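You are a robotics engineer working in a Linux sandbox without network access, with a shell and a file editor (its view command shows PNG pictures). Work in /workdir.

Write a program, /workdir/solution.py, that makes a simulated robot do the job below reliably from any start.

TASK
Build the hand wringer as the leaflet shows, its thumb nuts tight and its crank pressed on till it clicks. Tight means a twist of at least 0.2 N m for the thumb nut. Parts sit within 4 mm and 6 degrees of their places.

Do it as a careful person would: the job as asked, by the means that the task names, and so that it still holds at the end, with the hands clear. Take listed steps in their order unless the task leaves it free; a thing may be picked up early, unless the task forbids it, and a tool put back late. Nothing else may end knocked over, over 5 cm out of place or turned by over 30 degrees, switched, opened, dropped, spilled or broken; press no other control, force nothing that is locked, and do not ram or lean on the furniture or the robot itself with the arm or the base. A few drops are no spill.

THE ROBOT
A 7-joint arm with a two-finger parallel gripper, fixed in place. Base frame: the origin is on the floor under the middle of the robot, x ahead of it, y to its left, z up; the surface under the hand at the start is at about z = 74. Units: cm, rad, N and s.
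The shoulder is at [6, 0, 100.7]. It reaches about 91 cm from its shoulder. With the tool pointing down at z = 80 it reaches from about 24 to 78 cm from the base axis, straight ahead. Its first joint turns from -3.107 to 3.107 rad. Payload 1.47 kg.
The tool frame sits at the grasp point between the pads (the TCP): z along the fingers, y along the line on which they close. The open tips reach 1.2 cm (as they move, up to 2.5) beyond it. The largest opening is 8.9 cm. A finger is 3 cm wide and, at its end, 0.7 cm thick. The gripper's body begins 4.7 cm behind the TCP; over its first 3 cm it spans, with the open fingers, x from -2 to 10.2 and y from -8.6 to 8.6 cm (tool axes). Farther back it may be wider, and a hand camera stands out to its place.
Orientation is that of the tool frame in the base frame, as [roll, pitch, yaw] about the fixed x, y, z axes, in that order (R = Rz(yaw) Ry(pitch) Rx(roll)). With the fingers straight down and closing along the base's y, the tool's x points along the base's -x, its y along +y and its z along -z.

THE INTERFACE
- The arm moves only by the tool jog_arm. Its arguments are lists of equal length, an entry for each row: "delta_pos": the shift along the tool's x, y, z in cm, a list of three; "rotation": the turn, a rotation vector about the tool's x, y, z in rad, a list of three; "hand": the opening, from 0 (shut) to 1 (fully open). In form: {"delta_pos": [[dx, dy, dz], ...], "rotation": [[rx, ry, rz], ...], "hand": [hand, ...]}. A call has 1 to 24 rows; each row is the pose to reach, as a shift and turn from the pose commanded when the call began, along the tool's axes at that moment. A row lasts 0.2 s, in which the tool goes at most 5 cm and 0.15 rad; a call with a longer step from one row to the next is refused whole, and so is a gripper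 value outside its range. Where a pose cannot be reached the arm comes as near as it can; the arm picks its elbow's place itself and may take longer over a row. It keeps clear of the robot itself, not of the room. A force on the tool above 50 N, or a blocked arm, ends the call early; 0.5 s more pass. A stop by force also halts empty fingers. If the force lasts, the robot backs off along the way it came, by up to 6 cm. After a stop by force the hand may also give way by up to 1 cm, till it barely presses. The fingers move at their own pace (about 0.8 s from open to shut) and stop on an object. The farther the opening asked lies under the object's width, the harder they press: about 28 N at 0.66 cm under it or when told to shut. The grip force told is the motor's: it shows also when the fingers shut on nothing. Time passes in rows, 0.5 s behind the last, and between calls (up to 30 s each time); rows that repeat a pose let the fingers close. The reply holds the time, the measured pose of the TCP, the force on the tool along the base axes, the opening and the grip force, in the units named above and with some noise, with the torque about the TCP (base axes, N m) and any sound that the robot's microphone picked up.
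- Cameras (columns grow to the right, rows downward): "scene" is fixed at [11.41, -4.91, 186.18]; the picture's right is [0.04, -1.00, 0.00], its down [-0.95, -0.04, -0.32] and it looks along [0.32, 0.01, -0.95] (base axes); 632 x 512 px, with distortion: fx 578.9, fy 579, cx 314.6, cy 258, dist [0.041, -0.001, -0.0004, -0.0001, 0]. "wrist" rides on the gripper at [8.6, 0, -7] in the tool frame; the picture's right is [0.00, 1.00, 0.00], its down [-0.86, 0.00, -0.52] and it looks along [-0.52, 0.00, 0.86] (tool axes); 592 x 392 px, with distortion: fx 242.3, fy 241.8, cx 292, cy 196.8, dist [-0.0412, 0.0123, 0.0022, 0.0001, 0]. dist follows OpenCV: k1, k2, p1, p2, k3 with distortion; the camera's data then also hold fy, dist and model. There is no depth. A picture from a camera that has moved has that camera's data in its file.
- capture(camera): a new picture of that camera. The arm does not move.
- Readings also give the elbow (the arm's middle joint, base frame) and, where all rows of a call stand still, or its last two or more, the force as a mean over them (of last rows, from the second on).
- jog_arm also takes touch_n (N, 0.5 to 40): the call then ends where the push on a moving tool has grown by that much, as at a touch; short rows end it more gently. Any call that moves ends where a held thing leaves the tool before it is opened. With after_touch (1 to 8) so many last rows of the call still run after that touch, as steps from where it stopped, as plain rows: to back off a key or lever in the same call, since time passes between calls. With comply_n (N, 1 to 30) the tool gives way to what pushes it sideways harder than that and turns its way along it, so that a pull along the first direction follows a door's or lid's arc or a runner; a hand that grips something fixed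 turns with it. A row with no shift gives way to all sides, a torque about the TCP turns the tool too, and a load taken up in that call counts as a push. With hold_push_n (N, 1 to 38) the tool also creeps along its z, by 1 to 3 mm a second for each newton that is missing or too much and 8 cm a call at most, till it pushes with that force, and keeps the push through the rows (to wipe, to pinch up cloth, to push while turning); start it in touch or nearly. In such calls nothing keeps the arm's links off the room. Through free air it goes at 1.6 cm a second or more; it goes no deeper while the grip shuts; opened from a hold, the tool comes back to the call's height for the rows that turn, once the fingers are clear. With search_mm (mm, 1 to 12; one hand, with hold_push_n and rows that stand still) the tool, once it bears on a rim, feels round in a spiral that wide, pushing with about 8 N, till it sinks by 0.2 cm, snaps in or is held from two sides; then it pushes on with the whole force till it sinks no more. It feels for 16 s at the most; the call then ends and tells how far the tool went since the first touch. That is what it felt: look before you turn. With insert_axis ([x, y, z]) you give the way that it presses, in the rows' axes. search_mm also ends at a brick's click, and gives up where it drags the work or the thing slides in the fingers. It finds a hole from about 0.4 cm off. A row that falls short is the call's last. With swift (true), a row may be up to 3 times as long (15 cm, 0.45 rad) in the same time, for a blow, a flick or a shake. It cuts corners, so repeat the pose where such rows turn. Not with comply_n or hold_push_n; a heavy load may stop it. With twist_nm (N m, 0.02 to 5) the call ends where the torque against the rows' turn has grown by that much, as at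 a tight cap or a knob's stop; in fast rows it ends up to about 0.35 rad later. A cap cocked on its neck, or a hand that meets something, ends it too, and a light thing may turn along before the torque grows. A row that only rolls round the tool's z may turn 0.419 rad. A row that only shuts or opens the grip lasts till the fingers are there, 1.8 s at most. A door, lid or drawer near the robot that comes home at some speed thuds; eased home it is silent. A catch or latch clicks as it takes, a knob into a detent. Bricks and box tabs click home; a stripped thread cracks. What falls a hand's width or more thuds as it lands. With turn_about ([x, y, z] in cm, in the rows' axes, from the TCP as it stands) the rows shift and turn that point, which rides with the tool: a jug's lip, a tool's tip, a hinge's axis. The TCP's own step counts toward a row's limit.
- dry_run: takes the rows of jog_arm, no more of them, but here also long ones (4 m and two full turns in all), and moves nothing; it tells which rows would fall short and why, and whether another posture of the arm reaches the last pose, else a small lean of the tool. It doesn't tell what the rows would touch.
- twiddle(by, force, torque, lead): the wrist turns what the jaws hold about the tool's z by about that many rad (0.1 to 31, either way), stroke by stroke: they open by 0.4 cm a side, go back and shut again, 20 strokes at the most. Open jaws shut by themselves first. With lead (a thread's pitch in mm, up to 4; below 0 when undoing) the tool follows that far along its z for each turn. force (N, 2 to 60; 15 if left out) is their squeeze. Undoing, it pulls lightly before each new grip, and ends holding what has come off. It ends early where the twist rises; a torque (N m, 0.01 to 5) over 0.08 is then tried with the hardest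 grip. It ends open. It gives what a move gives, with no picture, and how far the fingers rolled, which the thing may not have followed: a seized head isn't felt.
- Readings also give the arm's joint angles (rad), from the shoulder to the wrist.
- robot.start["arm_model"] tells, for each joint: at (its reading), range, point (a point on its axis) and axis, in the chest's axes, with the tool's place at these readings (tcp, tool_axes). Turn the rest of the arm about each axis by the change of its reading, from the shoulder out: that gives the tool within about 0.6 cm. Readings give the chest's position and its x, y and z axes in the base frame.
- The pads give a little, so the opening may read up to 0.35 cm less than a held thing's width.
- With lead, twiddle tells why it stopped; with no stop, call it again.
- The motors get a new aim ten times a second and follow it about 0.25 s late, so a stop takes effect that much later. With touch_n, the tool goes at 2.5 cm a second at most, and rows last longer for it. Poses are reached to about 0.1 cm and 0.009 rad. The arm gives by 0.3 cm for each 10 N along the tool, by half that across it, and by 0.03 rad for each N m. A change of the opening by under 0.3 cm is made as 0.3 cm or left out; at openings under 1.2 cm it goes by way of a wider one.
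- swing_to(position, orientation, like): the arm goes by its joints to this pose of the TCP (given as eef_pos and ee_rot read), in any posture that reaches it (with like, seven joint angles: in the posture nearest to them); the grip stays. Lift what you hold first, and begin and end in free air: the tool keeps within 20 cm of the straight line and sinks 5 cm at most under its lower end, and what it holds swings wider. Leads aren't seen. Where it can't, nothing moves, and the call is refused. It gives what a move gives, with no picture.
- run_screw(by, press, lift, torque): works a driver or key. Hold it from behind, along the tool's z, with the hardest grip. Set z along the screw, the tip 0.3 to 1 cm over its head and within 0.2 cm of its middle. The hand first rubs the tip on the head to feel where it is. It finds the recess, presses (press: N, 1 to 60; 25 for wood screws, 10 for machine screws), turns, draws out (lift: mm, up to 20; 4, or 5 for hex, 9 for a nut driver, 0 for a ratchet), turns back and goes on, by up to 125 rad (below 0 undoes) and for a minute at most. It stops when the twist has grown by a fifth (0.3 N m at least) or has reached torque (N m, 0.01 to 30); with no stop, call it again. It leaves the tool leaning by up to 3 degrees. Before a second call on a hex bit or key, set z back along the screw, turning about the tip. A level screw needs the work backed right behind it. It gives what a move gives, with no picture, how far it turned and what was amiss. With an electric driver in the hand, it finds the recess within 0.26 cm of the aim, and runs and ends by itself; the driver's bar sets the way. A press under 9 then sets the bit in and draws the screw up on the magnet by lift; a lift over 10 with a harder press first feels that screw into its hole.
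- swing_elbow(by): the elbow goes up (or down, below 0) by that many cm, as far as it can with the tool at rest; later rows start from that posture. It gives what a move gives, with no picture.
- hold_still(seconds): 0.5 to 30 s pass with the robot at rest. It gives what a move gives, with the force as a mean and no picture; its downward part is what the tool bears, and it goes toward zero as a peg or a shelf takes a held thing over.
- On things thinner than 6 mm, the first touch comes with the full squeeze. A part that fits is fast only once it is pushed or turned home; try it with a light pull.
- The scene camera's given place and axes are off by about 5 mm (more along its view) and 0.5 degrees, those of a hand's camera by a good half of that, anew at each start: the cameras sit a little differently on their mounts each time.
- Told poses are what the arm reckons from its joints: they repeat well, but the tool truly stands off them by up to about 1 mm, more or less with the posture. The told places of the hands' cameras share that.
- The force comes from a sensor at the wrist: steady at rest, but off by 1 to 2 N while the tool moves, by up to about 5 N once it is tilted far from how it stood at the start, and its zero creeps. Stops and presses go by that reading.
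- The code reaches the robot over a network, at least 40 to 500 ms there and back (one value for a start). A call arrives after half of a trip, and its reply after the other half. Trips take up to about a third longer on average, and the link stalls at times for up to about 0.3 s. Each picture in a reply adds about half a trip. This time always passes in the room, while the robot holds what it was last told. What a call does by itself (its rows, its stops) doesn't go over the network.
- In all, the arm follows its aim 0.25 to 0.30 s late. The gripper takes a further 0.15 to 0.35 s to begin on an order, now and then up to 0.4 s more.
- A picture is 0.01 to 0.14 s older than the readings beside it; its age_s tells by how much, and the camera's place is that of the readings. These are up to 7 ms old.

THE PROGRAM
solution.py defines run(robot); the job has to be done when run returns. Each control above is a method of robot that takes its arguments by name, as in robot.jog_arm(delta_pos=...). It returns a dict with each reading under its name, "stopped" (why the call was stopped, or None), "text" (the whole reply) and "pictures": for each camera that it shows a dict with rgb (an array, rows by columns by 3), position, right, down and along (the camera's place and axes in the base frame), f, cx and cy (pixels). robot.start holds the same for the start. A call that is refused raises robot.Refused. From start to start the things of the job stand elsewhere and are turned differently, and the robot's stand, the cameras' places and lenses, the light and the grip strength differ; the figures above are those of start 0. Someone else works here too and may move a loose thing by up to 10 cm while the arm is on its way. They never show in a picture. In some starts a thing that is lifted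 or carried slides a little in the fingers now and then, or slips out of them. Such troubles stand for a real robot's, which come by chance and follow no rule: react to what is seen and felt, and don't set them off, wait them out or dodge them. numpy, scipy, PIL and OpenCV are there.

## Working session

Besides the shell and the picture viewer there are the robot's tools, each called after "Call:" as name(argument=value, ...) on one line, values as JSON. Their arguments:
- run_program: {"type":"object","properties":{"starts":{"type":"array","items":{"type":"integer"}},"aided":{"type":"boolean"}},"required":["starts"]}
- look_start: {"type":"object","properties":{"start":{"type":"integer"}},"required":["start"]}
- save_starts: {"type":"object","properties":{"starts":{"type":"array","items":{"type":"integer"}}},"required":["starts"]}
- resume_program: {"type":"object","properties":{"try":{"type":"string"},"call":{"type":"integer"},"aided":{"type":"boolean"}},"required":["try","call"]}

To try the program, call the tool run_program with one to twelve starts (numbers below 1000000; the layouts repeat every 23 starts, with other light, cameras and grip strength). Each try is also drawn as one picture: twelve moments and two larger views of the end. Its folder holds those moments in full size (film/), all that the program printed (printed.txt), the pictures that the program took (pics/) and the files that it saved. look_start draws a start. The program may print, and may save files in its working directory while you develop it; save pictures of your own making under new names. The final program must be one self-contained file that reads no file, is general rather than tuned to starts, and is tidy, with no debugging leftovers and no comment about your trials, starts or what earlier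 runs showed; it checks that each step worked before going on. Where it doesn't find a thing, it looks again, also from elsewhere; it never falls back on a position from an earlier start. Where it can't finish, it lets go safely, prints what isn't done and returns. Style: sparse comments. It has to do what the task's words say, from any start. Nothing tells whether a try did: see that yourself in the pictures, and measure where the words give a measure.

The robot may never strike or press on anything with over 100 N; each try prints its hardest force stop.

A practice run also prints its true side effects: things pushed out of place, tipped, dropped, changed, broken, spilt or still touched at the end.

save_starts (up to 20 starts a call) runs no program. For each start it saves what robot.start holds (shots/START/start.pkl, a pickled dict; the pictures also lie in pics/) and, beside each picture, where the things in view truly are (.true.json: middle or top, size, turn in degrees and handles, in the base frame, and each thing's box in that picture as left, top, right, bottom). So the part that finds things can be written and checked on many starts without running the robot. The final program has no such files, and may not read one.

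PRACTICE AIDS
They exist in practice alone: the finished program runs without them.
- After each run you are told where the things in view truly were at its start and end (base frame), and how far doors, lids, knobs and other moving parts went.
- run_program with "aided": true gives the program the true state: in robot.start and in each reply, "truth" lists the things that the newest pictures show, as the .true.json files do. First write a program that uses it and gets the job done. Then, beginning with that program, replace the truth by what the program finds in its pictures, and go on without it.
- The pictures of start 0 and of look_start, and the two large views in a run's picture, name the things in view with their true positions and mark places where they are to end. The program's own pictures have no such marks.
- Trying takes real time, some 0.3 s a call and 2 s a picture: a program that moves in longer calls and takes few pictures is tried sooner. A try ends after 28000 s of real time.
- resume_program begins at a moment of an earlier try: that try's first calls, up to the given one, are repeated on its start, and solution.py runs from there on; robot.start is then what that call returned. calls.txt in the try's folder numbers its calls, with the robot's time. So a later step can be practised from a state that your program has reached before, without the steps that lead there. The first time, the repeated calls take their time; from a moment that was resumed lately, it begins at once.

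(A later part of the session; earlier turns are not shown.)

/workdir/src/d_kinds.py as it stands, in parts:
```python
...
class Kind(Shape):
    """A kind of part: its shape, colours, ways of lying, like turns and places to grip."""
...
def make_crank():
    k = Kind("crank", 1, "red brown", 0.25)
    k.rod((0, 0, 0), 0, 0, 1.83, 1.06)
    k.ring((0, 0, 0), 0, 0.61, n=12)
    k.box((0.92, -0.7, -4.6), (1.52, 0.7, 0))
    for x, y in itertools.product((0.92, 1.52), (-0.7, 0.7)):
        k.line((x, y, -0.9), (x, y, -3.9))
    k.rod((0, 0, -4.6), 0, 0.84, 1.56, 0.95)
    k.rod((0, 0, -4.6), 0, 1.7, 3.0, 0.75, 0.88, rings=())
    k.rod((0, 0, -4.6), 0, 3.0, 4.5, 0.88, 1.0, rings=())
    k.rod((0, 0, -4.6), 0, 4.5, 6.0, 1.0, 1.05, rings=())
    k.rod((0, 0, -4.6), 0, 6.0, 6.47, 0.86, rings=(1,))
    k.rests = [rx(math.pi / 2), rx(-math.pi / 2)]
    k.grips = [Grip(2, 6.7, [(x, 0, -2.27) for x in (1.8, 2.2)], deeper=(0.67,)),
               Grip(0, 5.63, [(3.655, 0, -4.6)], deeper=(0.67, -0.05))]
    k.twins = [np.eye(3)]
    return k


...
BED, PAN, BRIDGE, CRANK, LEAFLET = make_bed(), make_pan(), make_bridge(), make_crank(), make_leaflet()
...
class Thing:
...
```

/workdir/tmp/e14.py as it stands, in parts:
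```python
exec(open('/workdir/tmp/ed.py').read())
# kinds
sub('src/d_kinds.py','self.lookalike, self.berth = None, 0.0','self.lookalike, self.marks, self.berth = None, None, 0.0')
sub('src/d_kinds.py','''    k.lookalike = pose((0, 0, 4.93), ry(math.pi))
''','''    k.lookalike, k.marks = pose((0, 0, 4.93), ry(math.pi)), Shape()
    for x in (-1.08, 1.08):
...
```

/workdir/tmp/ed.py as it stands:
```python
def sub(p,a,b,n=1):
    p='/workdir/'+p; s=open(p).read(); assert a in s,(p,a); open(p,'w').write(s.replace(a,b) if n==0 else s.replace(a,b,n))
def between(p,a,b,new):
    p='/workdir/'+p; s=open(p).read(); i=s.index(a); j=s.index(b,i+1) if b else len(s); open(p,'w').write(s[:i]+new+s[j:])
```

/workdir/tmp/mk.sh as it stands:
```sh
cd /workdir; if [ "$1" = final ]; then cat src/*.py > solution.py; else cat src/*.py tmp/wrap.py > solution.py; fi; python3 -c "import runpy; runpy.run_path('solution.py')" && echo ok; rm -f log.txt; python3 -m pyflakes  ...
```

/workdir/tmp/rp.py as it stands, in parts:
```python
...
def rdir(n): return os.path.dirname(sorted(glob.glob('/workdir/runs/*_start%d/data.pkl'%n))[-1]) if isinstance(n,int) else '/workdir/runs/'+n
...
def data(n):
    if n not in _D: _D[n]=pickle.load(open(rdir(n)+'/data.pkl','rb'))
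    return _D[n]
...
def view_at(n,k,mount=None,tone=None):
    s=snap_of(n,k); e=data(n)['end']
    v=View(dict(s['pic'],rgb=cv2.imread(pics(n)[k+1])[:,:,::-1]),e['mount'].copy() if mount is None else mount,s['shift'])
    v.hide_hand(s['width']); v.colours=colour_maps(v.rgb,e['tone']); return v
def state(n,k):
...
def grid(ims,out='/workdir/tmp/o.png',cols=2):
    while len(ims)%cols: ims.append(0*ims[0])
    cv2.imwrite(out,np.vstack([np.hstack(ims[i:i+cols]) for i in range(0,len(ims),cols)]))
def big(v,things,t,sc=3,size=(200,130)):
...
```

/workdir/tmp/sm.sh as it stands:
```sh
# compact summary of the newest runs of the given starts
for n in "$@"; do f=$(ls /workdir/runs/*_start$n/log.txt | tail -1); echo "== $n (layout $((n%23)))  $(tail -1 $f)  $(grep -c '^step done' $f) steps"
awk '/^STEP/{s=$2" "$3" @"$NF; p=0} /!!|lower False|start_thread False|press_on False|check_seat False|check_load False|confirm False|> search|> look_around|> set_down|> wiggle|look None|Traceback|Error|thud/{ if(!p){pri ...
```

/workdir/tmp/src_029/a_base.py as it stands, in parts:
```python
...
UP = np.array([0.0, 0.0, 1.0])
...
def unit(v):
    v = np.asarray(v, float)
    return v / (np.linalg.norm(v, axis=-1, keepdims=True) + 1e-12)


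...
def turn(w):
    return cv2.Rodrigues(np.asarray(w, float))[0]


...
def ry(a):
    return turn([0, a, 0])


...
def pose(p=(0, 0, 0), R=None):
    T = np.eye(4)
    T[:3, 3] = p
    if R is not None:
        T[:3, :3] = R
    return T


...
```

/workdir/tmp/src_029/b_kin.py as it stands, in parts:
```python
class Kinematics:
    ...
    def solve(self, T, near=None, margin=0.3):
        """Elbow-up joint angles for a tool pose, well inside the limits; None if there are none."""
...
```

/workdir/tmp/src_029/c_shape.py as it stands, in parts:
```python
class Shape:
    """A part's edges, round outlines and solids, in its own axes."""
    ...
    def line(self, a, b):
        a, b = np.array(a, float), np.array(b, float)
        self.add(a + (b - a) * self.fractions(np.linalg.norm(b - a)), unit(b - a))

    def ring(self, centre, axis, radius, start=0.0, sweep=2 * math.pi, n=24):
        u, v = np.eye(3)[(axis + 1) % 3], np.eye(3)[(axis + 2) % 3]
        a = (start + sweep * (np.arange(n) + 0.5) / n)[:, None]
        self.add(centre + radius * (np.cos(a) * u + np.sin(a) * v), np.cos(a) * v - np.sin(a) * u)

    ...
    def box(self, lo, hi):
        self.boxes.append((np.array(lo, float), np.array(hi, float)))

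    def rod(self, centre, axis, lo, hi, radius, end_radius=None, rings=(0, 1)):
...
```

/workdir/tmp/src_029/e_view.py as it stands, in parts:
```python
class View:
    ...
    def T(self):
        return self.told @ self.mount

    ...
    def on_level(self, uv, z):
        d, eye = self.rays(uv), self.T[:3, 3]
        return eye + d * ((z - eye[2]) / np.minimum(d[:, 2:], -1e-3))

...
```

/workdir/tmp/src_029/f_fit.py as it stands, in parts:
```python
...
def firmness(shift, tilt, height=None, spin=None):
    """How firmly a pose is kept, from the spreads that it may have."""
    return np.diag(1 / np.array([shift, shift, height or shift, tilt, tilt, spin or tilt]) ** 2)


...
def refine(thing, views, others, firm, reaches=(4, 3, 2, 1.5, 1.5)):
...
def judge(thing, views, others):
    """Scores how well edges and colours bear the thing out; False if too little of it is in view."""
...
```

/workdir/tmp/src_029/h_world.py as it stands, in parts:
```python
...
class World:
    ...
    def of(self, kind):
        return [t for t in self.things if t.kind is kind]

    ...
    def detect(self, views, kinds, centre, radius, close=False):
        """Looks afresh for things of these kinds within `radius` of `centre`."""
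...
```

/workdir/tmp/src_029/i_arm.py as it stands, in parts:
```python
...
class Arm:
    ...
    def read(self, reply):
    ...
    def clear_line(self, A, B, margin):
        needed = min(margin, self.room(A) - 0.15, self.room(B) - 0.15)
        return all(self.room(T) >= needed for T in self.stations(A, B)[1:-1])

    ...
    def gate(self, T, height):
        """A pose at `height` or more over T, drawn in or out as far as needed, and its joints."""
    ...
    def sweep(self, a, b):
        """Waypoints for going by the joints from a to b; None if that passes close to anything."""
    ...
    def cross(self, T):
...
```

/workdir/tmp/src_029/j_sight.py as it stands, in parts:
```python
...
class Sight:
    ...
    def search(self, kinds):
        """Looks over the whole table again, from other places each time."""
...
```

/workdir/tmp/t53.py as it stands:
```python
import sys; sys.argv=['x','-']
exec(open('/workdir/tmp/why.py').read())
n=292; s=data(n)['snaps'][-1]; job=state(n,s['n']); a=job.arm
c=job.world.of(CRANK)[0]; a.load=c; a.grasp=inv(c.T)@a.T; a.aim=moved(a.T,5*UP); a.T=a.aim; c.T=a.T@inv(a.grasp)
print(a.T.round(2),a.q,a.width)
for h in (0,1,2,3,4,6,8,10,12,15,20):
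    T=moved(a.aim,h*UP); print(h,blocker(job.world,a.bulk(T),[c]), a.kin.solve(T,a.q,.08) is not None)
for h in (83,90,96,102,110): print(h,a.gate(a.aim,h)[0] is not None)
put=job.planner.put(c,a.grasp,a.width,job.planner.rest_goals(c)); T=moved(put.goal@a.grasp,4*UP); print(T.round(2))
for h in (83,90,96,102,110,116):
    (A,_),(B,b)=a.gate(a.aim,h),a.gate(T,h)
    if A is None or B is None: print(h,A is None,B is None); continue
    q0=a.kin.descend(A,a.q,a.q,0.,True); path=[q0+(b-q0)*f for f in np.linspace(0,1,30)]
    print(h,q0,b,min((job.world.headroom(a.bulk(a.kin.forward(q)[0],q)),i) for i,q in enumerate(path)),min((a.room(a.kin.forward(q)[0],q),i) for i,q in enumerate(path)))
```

```bash
cd /workdir && cp -r src tmp/src_030 && cat tmp/t56.py tmp/dev.py && cat src/g_find.py src/e_view.py
```

```text
__name__='x'
exec(open('/workdir/tmp/rp.py').read())
N=Shape(0.15); h=4.93
for side in (-1,1): N.line((-1.0,side*.56,h),(1.0,side*.56,h)); N.ring((side*1.08,0,h),0,.56,math.pi+.25,math.pi-.5,n=10)
K=copy.copy(PEDESTAL); K.points,K.tangents=N.points,N.tangents
def notch(T,views,others,thr=36):
    t=Thing(K,T); tot=0; wt=0
    for v in views:
        m=match(v,t,others,1.5)
        if not m: continue
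        uv=m.pixel; d=np.linalg.norm(uv[:,None]-uv,axis=2); w=1/(d<2.5).sum(1)
        full=copy.copy(PEDESTAL); S=Shape(.1); S.prism(rectangle(1.08,4.17),0,h); P=v.project(apply(T,S.points))
        w=w*(np.linalg.norm(uv[:,None]-P,axis=2).min(1)>2.0)
        hit=m.strength**2/(m.strength**2+thr)*np.exp(-(m.offset/1.2)**2)
        tot+=w@(hit-.25); wt+=w.sum()
    return tot,wt
A=Shape(); 
for side in (-1,1): A.ring((side*1.08,0,h),0,.56,math.pi+.35,math.pi-.7,n=12)
K2=copy.copy(PEDESTAL); K2.points,K2.tangents=A.points,A.tangents
def em(T,views,k): return sum(edges_met(v,Thing(k,T)) for v in views)
R=[]
for d in sorted(glob.glob('/workdir/runs/0[23]*/data.pkl')):
    n=d.split('/')[-2]
    try: D=data(n)
    except Exception as e: continue
    S=D['snaps']
    for i,s in enumerate(S):
        if s['by']!='confirm' or s.get('todo') not in (17,18): continue
        try: job=state(n,s['n'])
        except Exception as e: break
        c=[t for t in job.world.of(PEDESTAL) if t.seat is None]
        if not c: continue
        t=min(c,key=lambda t:np.linalg.norm(t.middle-job.arm.T[:3,3]))
        if np.linalg.norm(t.middle-job.arm.T[:3,3])>12: continue
        views=[view_at(n,x['n']) for x in S[i-2:i]]; others=[o for o in job.world.things if o is not t]
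        a,b=Thing(PEDESTAL,t.T),Thing(PEDESTAL,t.T@PEDESTAL.lookalike)
        if not(judge(a,views,others) and judge(b,views,others)): continue
        R.append((tilt(t)>20,n[:3]+n[9:],a.evidence-b.evidence,notch(a.T,views,others)[0]-notch(b.T,views,others)[0],em(a.T,views,K)-em(b.T,views,K),em(a.T,views,K2),em(b.T,views,K2)))
U=np.array([r[2:] for r in R if not r[0]]); print(len(U),'min',U.min(0),'med',np.median(U,0),'max',U.max(0), 'arc diff min',(U[:,3]-U[:,4]).min())
for r in R:
    if r[0]: print(r[1],np.array(r[2:]))
import glob,json,pickle,sys,re,time,os
MODS=sorted(glob.glob('/workdir/src/*.py'))
for _m in MODS: exec(compile(open(_m).read(),_m,'exec'))
np.set_printoptions(precision=2,suppress=True,linewidth=170)
RUNS=sorted(glob.glob('/workdir/runs/01[56]_start*'),key=lambda d:int(d.split('start')[1]))
def rundir(n): return [d for d in RUNS if d.endswith('start%d'%n)][0]
def T_of(r): return pose(r['eef_pos'], Rotation.from_euler('xyz', r['ee_rot']).as_matrix())
def load(d):
    D=pickle.load(open(d+'/data.pkl','rb')); fs=sorted(glob.glob(d+'/pics/*_wrist.png'))[1:]
    shift=np.array(D['start']['wrist']['position'])-apply(T_of(D['start']),CAMERA); mount=np.eye(4); views=[]
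    for r,f in zip(D['rec'],fs):
        v=View(dict(r['pic'],rgb=cv2.imread(f)[:,:,::-1]),mount,shift); v.tag=r['tag']; v.w=r['w']; v.hide_hand(r['w'])
        views.append(v)
    return D,views,mount
NAMES={'wringer bed':BED,'drip pan':PAN,'pedestal block':PEDESTAL,'wooden block':WOOD,'pressure block':PRESSURE,'drive roller':DRIVE,'idle roller':IDLE,'wringer bridge':BRIDGE,'pressure spring':SPRING,'thumb nut':NUT}
def draw(v,things,sc=2,others=None):
    im=cv2.resize(v.rgb[:,:,::-1].astype(np.uint8),None,fx=sc,fy=sc,interpolation=cv2.INTER_CUBIC)
    cs,_=cv2.findContours(cv2.resize(v.free.astype(np.uint8),None,fx=sc,fy=sc),cv2.RETR_LIST,cv2.CHAIN_APPROX_NONE); cv2.drawContours(im,cs,-1,(255,255,0),1)
    for t in things:
        p,_=t.kind.edges(apply(inv(t.T),v.eye)); X=apply(t.T,p); ok=apply(inv(v.T),X)[:,2]>2
        for o in things: ok&=o.entry(X,v.eye-X,-.06)>1
        for u in v.project(X[ok]): cv2.circle(im,tuple(int(x) for x in (u+.5)*sc-.5),1 if sc>2 else 0,(255,0,255) if t.kind.colours[0]!='red' else (255,255,0),-1)
    return im
def prep(n):
    d=rundir(n); D,views,mount=load(d); tone=table_tone(views[:5])
    for v in views: v.colours=colour_maps(v.rgb,tone)
    return d,D,views,mount
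def truth_err(D,t):
    c=[(np.linalg.norm(np.array(s['centre'])-t.middle),s) for s in D['seen'] if NAMES.get(s['name']) is t.kind]
    return min(c,key=lambda x:x[0]) if c else (9,None)
def tilt(t): return math.degrees(math.acos(np.clip(t.T[2,2],-1,1)))
KN={k.name:k for k in PARTS+SCENERY+[BED]}
def finger_view(views):
    v=copy.copy(views[0]); v.rgb=np.sort([x.rgb for x in views],axis=0)[-2]; v.free=np.ones_like(v.free); return v
def crop(v,things,t,sc=4,size=(130,95),at=None):
    im=draw(v,things,sc); u=v.project(t.middle if at is None else apply(t.T,at))*sc
    return cv2.getRectSubPix(im,(size[0]*sc,size[1]*sc),tuple(map(float,u)))


@functools.lru_cache(maxsize=None)
def postures(kind):
    """Each way of lying, with the span of yaws to try and its edges and face as seen from above."""
    found = []
    for rest in kind.rests + [ry(0.47)] * (kind is NUT):
        upright = kind.axis is not None and abs(rest[2, kind.axis]) > 0.9
        alike = upright or any(np.allclose(rest @ twin, rz(math.pi) @ rest) for twin in kind.twins)
        for R in [rest] if alike else [rest, rz(math.pi) @ rest]:
            model = Thing(kind, kind.resting(R, (0, 0), 0))
            points, tangents = kind.edges(apply(inv(model.T), 1000 * UP))
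            X, tangents = apply(model.T, points), tangents @ R.T
            top = np.isinf(model.entry(X + 0.5 * UP, np.tile(UP, (len(X), 1)), 0.03)) | (kind is LEAFLET)
            top = np.flatnonzero(top & (np.abs(tangents[:, 2]) < 0.9))
            top = top[np.linspace(0, len(top) - 1, min(len(top), 48)).astype(int)]
            lo, hi = X[top].min(0), X[top].max(0)
            face = lo + (hi - lo) * np.random.default_rng(0).random((200, 3))
            face[:, 2] = 50
            face[:, 2] -= model.entry(face, np.tile(-UP, (200, 1)), -0.1)
            found.append((R, 0.0 if upright else math.pi, X[top], np.arctan2(tangents[top, 1], tangents[top, 0]),
                          face[np.isfinite(face[:, 2])][:20]))
    return found


class Scan:
    """Pictures laid onto level planes over a patch of the table, to search by edges and colour."""

    def __init__(self, views, lo, hi, cell):
        self.views, self.lo, self.cell, self.layers = views, np.asarray(lo, float), cell, {}
        self.xy = np.dstack(np.meshgrid(np.arange(lo[0], hi[0], cell), np.arange(lo[1], hi[1], cell)))
        self.soft = [cv2.GaussianBlur(np.sqrt(v.rgb), (0, 0), 0.45 * cell * v.K[0, 0] / (v.eye[2] - TABLE))
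                     for v in views]

    def layer(self, index):
        """Edge directions (as doubled angles) and colours at one height."""
        if index not in self.layers:
            X = np.dstack([self.xy, np.full(self.xy.shape[:2], TABLE + index * 0.3)])
            edges, colours, total = 0, 0, 1e-6
            for view, soft in zip(self.views, self.soft):
                Q = apply(inv(view.T), X).astype(np.float32)
                uv = view.pixels(Q).astype(np.float32)
                weight = view.inside(uv) * (np.maximum(Q[..., 2], 0) / (Q * Q).sum(2) * 20) ** 2
                image = cv2.remap(soft, uv, None, cv2.INTER_LINEAR)
                gx, gy = (cv2.Scharr(image, cv2.CV_32F, *d, scale=1 / 16) for d in ((1, 0), (0, 1)))
                doubled = (gx * gx - gy * gy).sum(2) + 2j * (gx * gy).sum(2)
                edges = edges + weight * doubled / (np.abs(doubled) + 2.0)
                colours = colours + weight[..., None] * view.at(view.colours, uv)
                total = total + weight
            self.layers[index] = (ndimage.gaussian_filter((edges / total).astype(np.complex64), 0.7).ravel(),
                                  (colours / total[..., None]).astype(np.float16).reshape(-1, len(COLOURS)))
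        return self.layers[index]

    def gather(self, cells, X, yaw, value):
        shifts = np.rint(X @ rz(yaw).T[:, :2] / self.cell).astype(int) @ [1, self.xy.shape[1]]
        heights = np.rint((X[:, 2] - TABLE) / 0.3).astype(int)
        return sum(value(h, heights == h, cells[:, None] + shifts[heights == h]) for h in np.unique(heights)) / len(X)

    def guesses(self, kind, level, allowed, most):
        """The likeliest poses of a kind lying at `level` in the allowed cells, with their merits."""
        found = []
        if kind is SPRING:
            dark = (tint(self.layer(0)[1], kind) > 0.4) | ~self.layer(0)[1].any(1)
            allowed = allowed & ~ndimage.grey_opening(dark.reshape(allowed.shape), int(3.5 / self.cell))
        paint = functools.lru_cache(maxsize=None)(lambda h: tint(self.layer(h)[1], kind))
        for R, span, X, angles, face in postures(kind):
            X, face = X + level * UP, face + level * UP
            broad = ndimage.uniform_filter(paint(round((np.median(face[:, 2]) - TABLE) / 0.3)).reshape(allowed.shape),
                                           max(3, int(0.5 * kind.radius / self.cell)))
            cells = np.flatnonzero(allowed & (broad > 0.2))
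            best, best_yaw = np.zeros(len(cells)), np.zeros(len(cells))
            for yaw in np.arange(0, span + 1e-6, min(0.2, 2 * self.cell / np.linalg.norm(X[:, :2], axis=1).max())):
                colour = self.gather(cells, face, yaw, lambda h, _, at: paint(h).take(at, mode="clip").sum(1))
                some = np.flatnonzero(colour > 0.3)
                spin = -np.exp(-2j * (angles + yaw)).astype(np.complex64)
                edge = self.gather(cells[some], X, yaw,
                                   lambda h, i, at: (self.layer(h)[0].take(at, mode="clip") @ spin[i]).real)
                merit = edge * np.sqrt(colour[some])
                better = merit > best[some]
                best[some[better]], best_yaw[some[better]] = merit[better], yaw
            spots = self.xy.reshape(-1, 2)[cells]
            for _ in range(most):
                if len(cells) and best.max() > 0.06:
                    i = best.argmax()
                    found.append((best[i], kind.resting(rz(best_yaw[i]) @ R, spots[i], level)))
                    best[np.linalg.norm(spots - spots[i], axis=1) < 0.5 * kind.radius] = 0
        return found


class View:
    """A picture with its camera. `mount` corrects the told place of the camera."""

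    def __init__(self, picture, mount, shift):
        self.rgb = np.asarray(picture["rgb"], np.float32)
        u, _, vt = np.linalg.svd(np.array([picture["right"], picture["down"], picture["along"]], float).T)
        self.told = pose(np.asarray(picture["position"], float) - shift, u @ vt)
        self.tool = self.told @ inv(LENS)
        self.K = np.array([[picture["f"], 0, picture["cx"] - 0.5],
                           [0, picture.get("fy", picture["f"]), picture["cy"] - 0.5], [0, 0, 1.0]])
        self.dist = np.array(picture.get("dist", np.zeros(5)), float)
        self.mount = mount
        self.height, self.width = self.rgb.shape[:2]
        self.free = np.ones((self.height, self.width), bool)
        self.colours = None

    @property
    def T(self):
        return self.told @ self.mount

    @property
    def eye(self):
        return self.T[:3, 3]

    def hide_hand(self, opening):
        balls = hand_balls(round(opening, 1))
        balls = balls[(balls[:, 0] < 1.6) & (balls[:, 2] > -6.5) & (np.abs(balls[:, 1]) > opening / 2 - 0.1)]
        Q = apply(inv(LENS @ self.mount), balls[:, :3])
        ahead = Q[:, 2] > 1.5
        Q, radii = Q[ahead], balls[ahead, 3]
        mask = np.ones(self.free.shape, np.uint8)
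        for centre, radius in zip(self.pixels(Q), (radii + 0.15) * self.K[0, 0] / Q[:, 2] + 1):
            cv2.circle(mask, tuple(np.rint(centre).astype(int).tolist()), int(radius), 0, -1)
        self.free = cv2.morphologyEx(mask, cv2.MORPH_OPEN, np.ones((9, 9), np.uint8)) > 0
        self.free[int(0.9 * self.height):] = False

    def pixels(self, Q):
        z = np.maximum(Q[..., 2], 1e-3)
        x, y = np.clip(Q[..., 0] / z, -2, 2), np.clip(Q[..., 1] / z, -2, 2)
        k1, k2, p1, p2, k3 = self.dist
        r2 = x * x + y * y
        f = 1 + r2 * (k1 + r2 * (k2 + r2 * k3))
        u = x * f + 2 * p1 * x * y + p2 * (r2 + 2 * x * x)
        v = y * f + p1 * (r2 + 2 * y * y) + 2 * p2 * x * y
        return np.stack([u * self.K[0, 0] + self.K[0, 2], v * self.K[1, 1] + self.K[1, 2]], -1)

    def project(self, X):
        return self.pixels(apply(inv(self.T), X))

    def rays(self, uv):
        xy = cv2.undistortPoints(np.asarray(uv, float).reshape(-1, 1, 2), self.K, self.dist).reshape(-1, 2)
        return np.c_[xy, np.ones(len(xy))] @ self.T[:3, :3].T

    def on_level(self, uv, z):
        d, eye = self.rays(uv), self.T[:3, 3]
        return eye + d * ((z - eye[2]) / np.minimum(d[:, 2:], -1e-3))

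    def inside(self, uv, border=4):
        ok = ((uv[..., 0] >= border) & (uv[..., 0] < self.width - border)
              & (uv[..., 1] >= border) & (uv[..., 1] < self.height - border))
        return ok & self.at(self.free, uv)

    def grid(self, step, lo=(0, 0), hi=(1e4, 1e4)):
        """The free pixels of a window, at every `step`."""
        lo, hi = np.maximum(lo, 0), np.minimum(hi, (self.width, self.height))
        uv = np.stack(np.meshgrid(*(np.arange(a, b, step) for a, b in zip(lo, hi))), -1).reshape(-1, 2)
        return uv[self.inside(uv)]

    def at(self, image, uv):
        return image[np.clip(np.rint(uv[..., 1]), 0, self.height - 1).astype(int),
                     np.clip(np.rint(uv[..., 0]), 0, self.width - 1).astype(int)]

    def crossings(self, uv, normal, reach):
        """Strength and exact offset of the edges met along each normal, at every half pixel within `reach`."""
        n = int(2 * reach) + 4
        s = np.arange(-n, n + 1) * 0.5
        along = normal[:, ::-1] * [1, -1]
        profile = 0
        for t in (-1.0, 0.0, 1.0):
            m = ((uv + t * along)[:, None] + s[:, None] * normal[:, None]).astype(np.float32)
            profile = profile + cv2.remap(self.rgb, m, None, cv2.INTER_CUBIC, borderMode=cv2.BORDER_REPLICATE) / 3
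        a, b = profile[:, 3:], profile[:, :-3]
        g = np.linalg.norm(a - b, axis=2) / np.sqrt((a + b).mean(2).clip(0) / 200 + 0.15)
        left, mid, right = g[:, :-2], g[:, 1:-1], g[:, 2:]
        fine = np.clip(0.25 * (right - left) / np.maximum(2 * mid - left - right, 1e-3), -0.25, 0.25)
        return mid * ((mid >= left) & (mid > right)), (s[3:] + s[:-3])[1:-1] / 2 + fine
```

```bash
cd /workdir && python3 - <<'E'
s=open('tmp/e14.py').read()
s=s.replace("""pose((0, 0, 4.93), ry(math.pi)), Shape()""","""pose((0, 0, 4.93), ry(math.pi)), Kind("notch", 1, "green", 0.3)""")
open('tmp/e14.py','w').write(s)
E
python3 tmp/e14.py && bash tmp/mk.sh && for s in 271 287; do bash tmp/sm.sh $s | tail -25; done
```

```text
ok
    !! pick Trouble the crank has been moved
    > set_down
    look None
    > look_around crank
    > search 
    > search 
    > search 
    > search 
    > search 
    > search 
    > search 
    > search 
    > search 
    !! search Trouble the crank is nowhere to be seen
    > search 
    !! search Trouble the crank is nowhere to be seen
    > search 
    !! search Trouble the crank is nowhere to be seen
    > search 
    !! search Trouble the crank is nowhere to be seen
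    > search 
    !! search Trouble the crank is nowhere to be seen
    > search 
    !! search Trouble the crank is nowhere to be seen
   !! step Failure the crank is nowhere to be seen
    > look_around crank
    > search 
    > search 
    > search 
    > search 
    > search 
    > search 
    !! search Trouble the crank is nowhere to be seen
    > search 
    !! search Trouble the crank is nowhere to be seen
    > search 
    !! search Trouble the crank is nowhere to be seen
    > search 
    !! search Trouble the crank is nowhere to be seen
    > search 
    !! search Trouble the crank is nowhere to be seen
    > search 
    !! search Trouble the crank is nowhere to be seen
    > search 
    !! search Trouble the crank is nowhere to be seen
    > search 
    !! search Trouble the crank is nowhere to be seen
    > search 
    !! search Trouble the crank is nowhere to be seen
   !! step Failure the crank is nowhere to be seen
```

```bash
cd /workdir && export OMP_NUM_THREADS=1 OPENBLAS_NUM_THREADS=1 && cat > tmp/t57.py <<'E'
__name__='x'
exec(open('/workdir/tmp/rp.py').read())
ims=[]
for n in (271,287):
    S=data(n)['snaps']
    L=open(rdir(n)+'/log.txt').read().split('\n')
    # pictures of last look_around crank
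    i=max(i for i,l in enumerate(L) if '> look_around crank' in l)
    ks=[int(re.search(r'#(\d+)',l).group(1)) for l in L[i:i+25] if l.strip().startswith('snap')][:3]
    print(n,ks,[l for l in L[:i] if 'look at crank' in l][-1])
    job=state(n,ks[0]); views=[view_at(n,k) for k in ks]
    t0=time.time(); job.world.detect(views,[CRANK],np.r_[np.mean([v.on_level([[296,170]],75)[0] for v in views],0)],22)
    print([(t.middle,t.score,t.T[2,:3]) for t in job.world.of(CRANK)],time.time()-t0)
    for t in job.world.of(CRANK):
        for v in views: ims.append(big(v,job.world.things,t,3,(110,90)))
if ims: grid(ims,cols=3)
E
python3 tmp/t57.py
```

```text
271 [172, 173, 174]  look at crank [ 38.01 -38.02  77.46] yaw -140.0 tilt 90.1 s0.35 
[(array([ 38.61, -36.94,  77.89]), np.float64(0.3200552372830185), array([ 0.98, -0.  ,  0.18]))] 1.1963725090026855
287 [204, 205, 206]  look at crank [ 66.4  -23.46  75.97] yaw 14.2 tilt 90.0 s0.26 terr [ 1.2   0.04 -1.93] tilt 10.0
[(array([ 65.28, -23.45,  77.86]), np.float64(0.4014135119572638), array([ 0.98, -0.  ,  0.18]))] 1.1705012321472168
```

View /workdir/tmp/o.png

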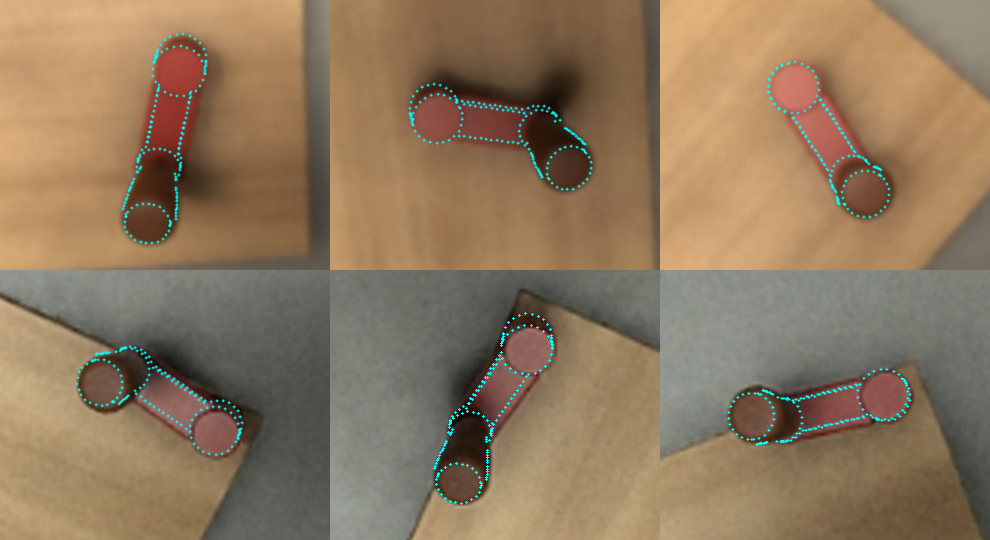

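```bash
cd /workdir && export OMP_NUM_THREADS=1 OPENBLAS_NUM_THREADS=1 && cat > tmp/t58.py <<'E'
__name__='x'
exec(open('/workdir/tmp/rp.py').read())
def mk(w=.7,x0=.92,x1=1.52,hub=1.06,r2=.95):
    k = Kind("crank", 1, "red brown", 0.25)
    k.rod((0, 0, 0), 0, 0, 1.83, hub)
    k.ring((0, 0, 0), 0, 0.61, n=12)
    k.box((x0, -w, -4.6), (x1, w, 0))
    for x, y in itertools.product((x0, x1), (-w, w)):
        k.line((x, y, -0.9), (x, y, -3.9))
    k.rod((0, 0, -4.6), 0, 0.84, 1.56, r2)
    k.rod((0, 0, -4.6), 0, 1.7, 3.0, 0.75, 0.88, rings=())
    k.rod((0, 0, -4.6), 0, 3.0, 4.5, 0.88, 1.0, rings=())
    k.rod((0, 0, -4.6), 0, 4.5, 6.0, 1.0, 1.05, rings=())
    k.rod((0, 0, -4.6), 0, 6.0, 6.47, 0.86, rings=(1,))
    return k
cases=[]
for n,ks in ((271,[172,173,174]),(287,[204,205,206])):
    job=state(n,ks[0]); views=[view_at(n,k) for k in ks]
    job.world.detect(views,[CRANK],np.r_[np.mean([v.on_level([[296,170]],75)[0] for v in views],0)],22)
    cases.append((job.world.of(CRANK)[0].T,views))
for n in (289,270,272,273,274,291,283):
    S=data(n)['snaps']
    i=[i for i,s in enumerate(S) if s['by']=='confirm' and s['todo']==1][0]
    job=state(n,S[i]['n']); cases.append((job.world.of(CRANK)[0].T,[view_at(n,x['n']) for x in S[i-2:i]]))
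def sc(**kw):
    k=mk(**kw); out=[]
    for T,views in cases:
        t=Thing(k,T); refine(t,views,[],firmness(.5,.05)); judge(t,views,[]); out.append(t.score)
    print(kw,np.array(out),'%.3f'%np.mean(out[2:]))
for w in (.6,.7,.8,.85,.9,.95,1.0): sc(w=w)
for r in (.85,1.0,1.05): sc(w=.85,r2=r)
E
python3 tmp/t58.py
```

```text
{'w': 0.6} [0.33 0.43 0.46 0.46 0.51 0.47 0.46 0.45 0.53] 0.476
{'w': 0.7} [0.36 0.48 0.49 0.48 0.51 0.48 0.47 0.46 0.53] 0.489
{'w': 0.8} [0.38 0.5  0.5  0.49 0.53 0.48 0.49 0.47 0.53] 0.498
{'w': 0.85} [0.41 0.53 0.51 0.5  0.53 0.49 0.49 0.48 0.54] 0.505
{'w': 0.9} [0.47 0.53 0.51 0.5  0.54 0.5  0.5  0.49 0.55] 0.514
{'w': 0.95} [0.52 0.56 0.52 0.5  0.55 0.51 0.5  0.49 0.56] 0.520
{'w': 1.0} [0.51 0.56 0.53 0.5  0.56 0.52 0.5  0.51 0.57] 0.526
{'w': 0.85, 'r2': 0.85} [0.42 0.53 0.51 0.48 0.54 0.5  0.49 0.51 0.54] 0.511
{'w': 0.85, 'r2': 1.0} [0.42 0.52 0.51 0.51 0.52 0.51 0.5  0.49 0.55] 0.514
{'w': 0.85, 'r2': 1.05} [0.45 0.53 0.52 0.5  0.53 0.51 0.5  0.49 0.55] 0.516
```

```bash
cd /workdir && export OMP_NUM_THREADS=1 OPENBLAS_NUM_THREADS=1 && python3 - <<'E'
s=open('tmp/t58.py').read()
s=s[:s.index('for w in (.6')]+'''
for w in (.95,1.0,1.05,1.1): sc(w=w,r2=1.0)
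for r in (.95,1.0,1.05,1.1): sc(w=1.0,r2=r)
for x0 in (.75,.84,.92,1.0): sc(w=1.0,r2=1.0,x0=x0)
for x1 in (1.45,1.52,1.6,1.7): sc(w=1.0,r2=1.0,x1=x1)
for hub in (1.0,1.06,1.12): sc(w=1.0,r2=1.0,hub=hub)
k=mk(w=1.0,r2=1.0); ims=[]
for T,views in cases[:6]:
    t=Thing(k,T); refine(t,views,[],firmness(.5,.05))
    for v in views[:2]: ims.append(big(v,[t],t,3,(110,100)))
grid(ims,cols=4)
'''
open('tmp/t58b.py','w').write(s)
E
python3 tmp/t58b.py
```

```text
{'w': 0.95, 'r2': 1.0} [0.49 0.54 0.53 0.51 0.54 0.53 0.51 0.5  0.56] 0.527
{'w': 1.0, 'r2': 1.0} [0.5  0.55 0.54 0.51 0.55 0.54 0.5  0.51 0.57] 0.532
{'w': 1.05, 'r2': 1.0} [0.52 0.59 0.54 0.52 0.55 0.55 0.5  0.51 0.58] 0.537
{'w': 1.1, 'r2': 1.0} [0.54 0.61 0.54 0.52 0.55 0.55 0.49 0.52 0.58] 0.537
{'w': 1.0, 'r2': 0.95} [0.51 0.56 0.53 0.5  0.56 0.52 0.5  0.51 0.57] 0.526
{'w': 1.0, 'r2': 1.0} [0.5  0.55 0.54 0.51 0.55 0.54 0.5  0.51 0.57] 0.532
{'w': 1.0, 'r2': 1.05} [0.51 0.55 0.54 0.5  0.55 0.55 0.5  0.51 0.58] 0.533
{'w': 1.0, 'r2': 1.1} [0.51 0.54 0.52 0.5  0.54 0.55 0.49 0.51 0.57] 0.525
{'w': 1.0, 'r2': 1.0, 'x0': 0.75} [0.5  0.56 0.56 0.54 0.55 0.53 0.53 0.5  0.56] 0.539
{'w': 1.0, 'r2': 1.0, 'x0': 0.84} [0.5  0.55 0.56 0.54 0.57 0.57 0.5  0.53 0.6 ] 0.552
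{'w': 1.0, 'r2': 1.0, 'x0': 0.92} [0.5  0.55 0.54 0.51 0.55 0.54 0.5  0.51 0.57] 0.532
{'w': 1.0, 'r2': 1.0, 'x0': 1.0} [0.5  0.55 0.54 0.5  0.55 0.54 0.48 0.51 0.58] 0.528
{'w': 1.0, 'r2': 1.0, 'x1': 1.45} [0.5  0.55 0.49 0.46 0.5  0.5  0.44 0.51 0.52] 0.489
{'w': 1.0, 'r2': 1.0, 'x1': 1.52} [0.5  0.55 0.54 0.51 0.55 0.54 0.5  0.51 0.57] 0.532
{'w': 1.0, 'r2': 1.0, 'x1': 1.6} [0.49 0.56 0.54 0.53 0.56 0.51 0.54 0.56 0.56] 0.542
{'w': 1.0, 'r2': 1.0, 'x1': 1.7} [0.51 0.58 0.5  0.47 0.51 0.51 0.46 0.52 0.53] 0.503
{'w': 1.0, 'r2': 1.0, 'hub': 1.0} [0.5  0.56 0.53 0.5  0.52 0.51 0.48 0.48 0.54] 0.508
{'w': 1.0, 'r2': 1.0, 'hub': 1.06} [0.5  0.55 0.54 0.51 0.55 0.54 0.5  0.51 0.57] 0.532
{'w': 1.0, 'r2': 1.0, 'hub': 1.12} [0.5  0.56 0.52 0.49 0.54 0.53 0.49 0.49 0.56] 0.517
```

View /workdir/tmp/o.png

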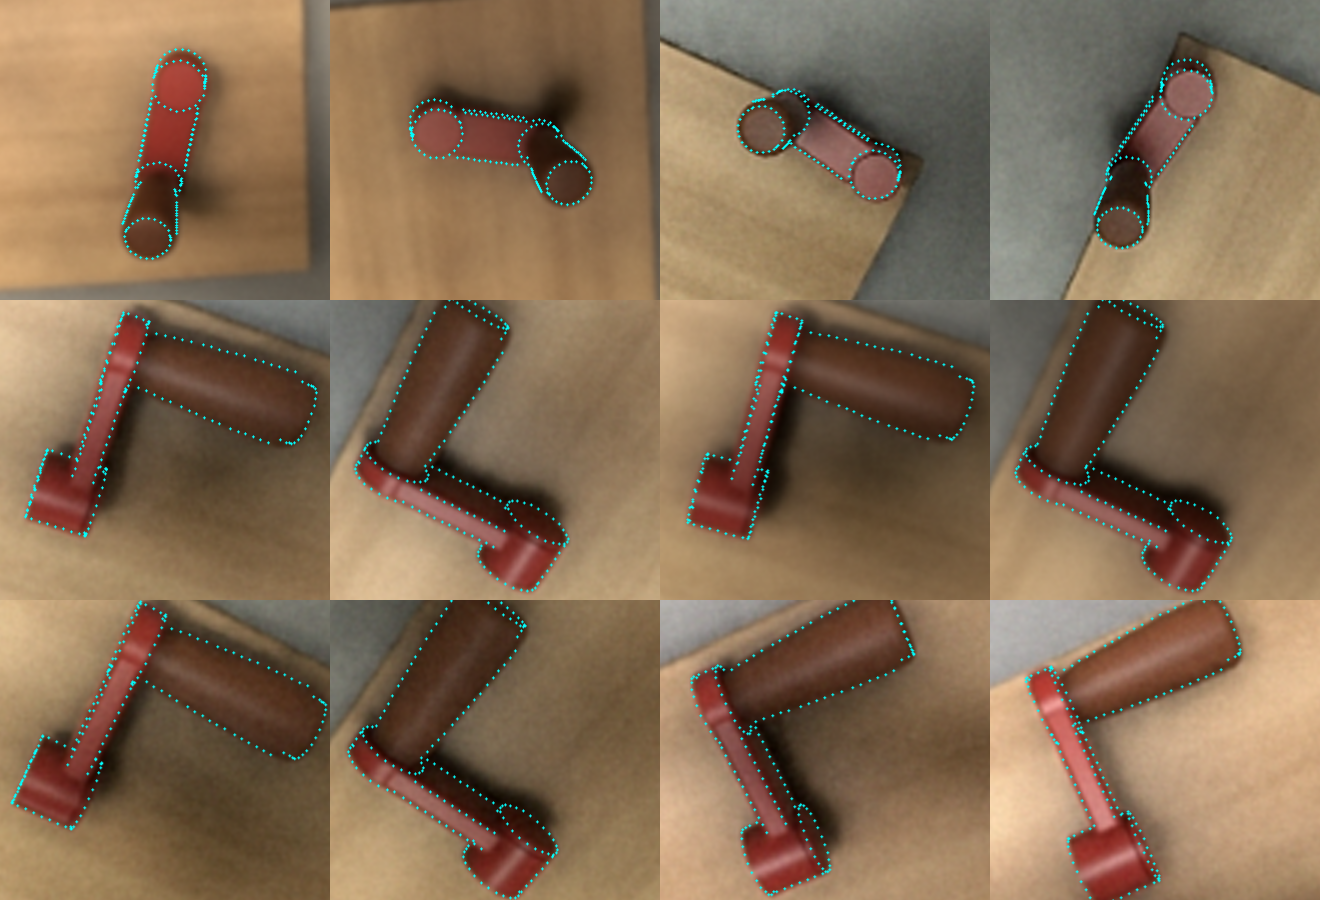

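```bash
cd /workdir && export OMP_NUM_THREADS=1 OPENBLAS_NUM_THREADS=1 && python3 - <<'E'
exec(open('/workdir/tmp/ed.py').read())
sub('src/d_kinds.py','''    k.box((0.92, -0.7, -4.6), (1.52, 0.7, 0))
    for x, y in itertools.product((0.92, 1.52), (-0.7, 0.7)):
        k.line((x, y, -0.9), (x, y, -3.9))
    k.rod((0, 0, -4.6), 0, 0.84, 1.56, 0.95)
''','''    k.box((0.85, -1.0, -4.6), (1.56, 1.0, 0))
    for x, y in itertools.product((0.85, 1.56), (-1.0, 1.0)):
        k.line((x, y, -0.9), (x, y, -3.9))
    k.rod((0, 0, -4.6), 0, 0.85, 1.56, 1.03)
''')
E
python3 tmp/t53.py; cat src/b_kin.py; ls tmp | tr '\n' ' '
```

```text
[[ 0.49  0.87 -0.04 34.51]
 [ 0.87 -0.49  0.03 64.15]
 [ 0.01 -0.05 -1.   82.36]
 [ 0.    0.    0.    1.  ]] [ 1.18  1.07 -0.08  0.96  0.14  1.1   0.02] 5.84
0 (1.01, 'thumb nu') True
1 (1.0, 'thumb nu') True
2 (1.06, 'wooden b') True
3 (1.07, 'wooden b') True
4 (1.08, 'wooden b') True
6 (1.1, 'pressure') True
8 (1.14, 'bridge') True
10 (0.99, 'thumb nu') True
12 (1.43, 'thumb nu') False
15 (3.76, 'thumb nu') False
20 (8.54, 'thumb nu') False
83 True
90 True
96 False
102 False
110 False
[[ 0.9   0.28  0.34 55.27]
 [ 0.26 -0.96  0.1  14.78]
 [ 0.36 -0.   -0.93 82.01]
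 [ 0.    0.    0.    1.  ]]
83 [ 1.18  1.   -0.08  0.93  0.13  1.21  0.03] [ 0.29  0.2  -0.    2.39 -0.01  0.19  0.02] (np.float64(-10.452643918273324), 0) (np.float64(-1.1794335055223581), 5)
90 [ 1.17  0.98 -0.08  0.77  0.12  1.39  0.04] [ 0.29  0.04 -0.    2.35 -0.01  0.39  0.01] (np.float64(-3.452644190024998), 0) (np.float64(-0.3563698422121934), 3)
96 True False
102 True False
110 True False
116 True False


class Kinematics:
    def __init__(self, start):
        m = start["arm_model"]
        chest = pose(start["chest position"], np.array(start["chest axes"]).T)
        self.at = np.array(m["at"])
        self.lo, self.hi = np.array(m["range"]).T
        self.point = apply(chest, m["point"])
        self.axis = unit(np.array(m["axis"]) @ chest[:3, :3].T)
        u, _, vt = np.linalg.svd(np.array(m["tool_axes"]).T)
        self.tool = chest @ pose(m["tcp"], u @ vt)
        self.shoulder = self.point[1]

    def forward(self, q):
        R, t = np.eye(3), np.zeros(3)
        points, axes = np.zeros((7, 3)), np.zeros((7, 3))
        for i in range(7):
            points[i], axes[i] = R @ self.point[i] + t, R @ self.axis[i]
            R = R @ turn(self.axis[i] * (q[i] - self.at[i]))
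            t = points[i] - R @ self.point[i]
        return pose(t, R) @ self.tool, points, axes

    def links(self, q):
        """The forearm and wrist as balls [x, y, z, radius]."""
        T, points, _ = self.forward(q)
        wrist = points[5] + (points[6] - points[5]) @ (np.eye(3) - np.outer(T[:3, 2], T[:3, 2]))
        X = np.vstack([np.linspace(points[3], points[5], 6), wrist])
        return np.c_[X, np.full(len(X), 6.5)]

    def descend(self, T, q, rest, margin, anyway=False):
        lo, hi = self.lo + margin, self.hi - margin
        lo[3], hi[3] = 0.4 + 0.77 * margin, 3.16 - 0.5 * margin
        pull = np.array([0.0, 0.0, 1.0, 0.0, 0.3, 0.0, 0.0])
        q = np.clip(q, lo, hi)
        for i in range(60):
            F, points, axes = self.forward(q)
            e = np.r_[(T[:3, 3] - F[:3, 3]) / 30, cv2.Rodrigues(T[:3, :3] @ F[:3, :3].T)[0].ravel()]
            if i > 12 and e @ e < 1e-7:
                return q
            J = np.vstack([np.cross(axes, F[:3, 3] - points).T / 30, axes.T])
            want = 0.5 * pull * (rest - q) * (i < 12)
            free = np.ones(7)
            for _ in range(3):
                A = J * free
                dq = want * free + A.T @ np.linalg.solve(A @ A.T + 1e-3 * np.eye(6), e - A @ want)
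                stuck = ((q <= lo) & (dq < 0)) | ((q >= hi) & (dq > 0))
                if not stuck.any():
                    break
                free[stuck] = 0
            q = np.clip(q + dq * min(1.0, 0.4 / (np.abs(dq).max() + 1e-9)), lo, hi)
        return q if anyway else None

    def solve(self, T, near=None, margin=0.3):
        """Elbow-up joint angles for a tool pose, well inside the limits; None if there are none."""
        out = heading(T[:3, 3] - self.shoulder)
        roll = wrap(out - heading(T[:3, 0]))
        seeds = [(0.0, roll)]
        if abs(roll) > 2.2:
            seeds += [(s * 0.7, s * 2.5) for s in (-1, 1)] + [(-s * 0.7, s * 2.5) for s in (-1, 1)]
        best, best_cost = None, np.inf
        for swivel, q7 in seeds:
            rest = np.array([out, 0.3, swivel, 1.6, 0.0, 1.2, q7])
            q = self.descend(T, rest.copy(), rest, margin)
            if q is not None and q[1] > -0.95 and abs(q[2]) < 1.6 and abs(q[4]) < 1.9:
                cost = abs(q[2]) + abs(q[4]) + (0 if near is None else 0.3 * np.abs(q - near).max())
                if cost < best_cost:
                    best, best_cost = q, cost
        return best

    def stretch(self, T, near=None):
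        """As solve, but close to the limits where that is the only way."""
        q = self.solve(T, near)
        return self.solve(T, near, 0.08) if q is None else q
a.png all6.sh b.png ba.py ba2.py cam.py col.pkl dev.py dims.py e1.py e10.py e11.py e12.py e13.py e14.py e2.py e3.py e4.py e5.py e6.py e7.py e8.py e9.py ed.py exp1.py fail_113_0.pkl fail_253_0.pkl fail_254_0.pkl fail_258_2.pkl fail_260_0.pkl fail_260_1.pkl fail_261_0.pkl fail_261_1.pkl fail_265_0.pkl fp_107_0.png fp_109_0.png fp_109_1.png fp_92_0.png k.py k2.py l1.png l2.png l3.png lg.sh lst.py mk.sh mont.py o.png o1.txt o2.txt ov_005_027.png ov_005_029.png ov_005_032.png ov_005_034.png ov_005_036.png ov_005_042.png ov_005_044.png ov_005_047.png ov_005_049.png ov_005_051.png ov_005_055.png ov_006_022.png ov_006_027.png ov_006_032.png ov_006_037.png ov_006_042.png ov_006_047.png ov_006_052.png ov_006_057.png ov_006_062.png ov_006_067.png ov_006_072.png ov_006_077.png ov_006_082.png ov_006_088.png ov_006_093.png rp.py s1.txt s2.txt sheet0.png sheet1.png sheet2.png sheet3.png sim.py sm.sh src_018 src_021 src_025 src_029 src_030 t1.py t10.py t11.py t12.py t13.py t14.py t15.py t16.py t17.py t18.py t19.py t2.py t20.py t3.py t30.py t31.py t32.py t33.out t33.py t4.py t40.py t41.py t42.py t43.py t44.py t45.py t46.py t5.py t50.py t51.py t52.py t53.py t54.py t55.py t56.py t57.py t58.py t58b.py t6.py t7.py t8.py t9.py why.py wrap.py 
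```

```bash
cd /workdir && export OMP_NUM_THREADS=1 OPENBLAS_NUM_THREADS=1 && python3 - <<'E'
exec(open('/workdir/tmp/ed.py').read())
between('src/i_arm.py','    def gate(self','    def sweep(self','''    def gate(self, T, height):
        """A pose at `height` or more over T, drawn aside or leaned as far as needed, and its joints."""
        inward = -unit((T[:3, 3] - self.kin.shoulder) * [1, 1, 0])
        aside = np.cross(UP, inward)
        for (lean, side), margin, pull in itertools.product(((0, 0), (0.35, 0), (0.2, 6), (0.2, -6)), (0.3, 0.08),
                                                            (0, 3, -3, 6, -6, 10, 15)):
            G = pose(T[:3, 3] + UP * max(0.0, height - T[2, 3]) + inward * pull + aside * side,
                     turn(aside * lean) @ T[:3, :3])
            q = self.kin.solve(G, self.q, margin)
            if q is not None and self.clear_line(T, G, 1.0):
                return G, q
        return None, None

''')
E
time python3 tmp/t53.py | tail -18
```

```text
12 (1.43, 'thumb nu') False
15 (3.76, 'thumb nu') False
20 (8.54, 'thumb nu') False
83 True
90 True
96 True
102 True
110 True
[[ 0.9   0.28  0.34 55.27]
 [ 0.26 -0.96  0.1  14.78]
 [ 0.36 -0.   -0.93 82.01]
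 [ 0.    0.    0.    1.  ]]
83 [ 1.18  1.   -0.08  0.93  0.13  1.21  0.03] [ 0.29  0.2  -0.    2.39 -0.01  0.19  0.02] (np.float64(-10.452643918273324), 0) (np.float64(-1.1794335055223581), 5)
90 [ 1.17  0.98 -0.08  0.77  0.12  1.39  0.04] [ 0.29  0.04 -0.    2.35 -0.01  0.39  0.01] (np.float64(-3.452644190024998), 0) (np.float64(-0.3563698422121934), 3)
96 [ 1.19  0.68 -0.08  1.23  0.14  0.88  0.  ] [ 0.29 -0.07  0.    2.27 -0.    0.57  0.01] (np.float64(2.581187986697813), 0) (np.float64(1.8371034902407732), 4)
102 [ 1.19  0.53 -0.08  1.3   0.13  0.96  0.01] [ 0.29 -0.13  0.    2.16 -0.    0.75  0.01] (np.float64(8.581148801832313), 0) (5.0, 0)
110 [ 1.18  0.56 -0.08  1.01  0.12  1.21  0.03] [ 0.29 -0.16  0.    1.96 -0.    0.98  0.01] (np.float64(16.581178968648672), 0) (5.0, 0)
116 True False
real	0m2.308s
user	0m2.228s
sys	0m0.057s
```

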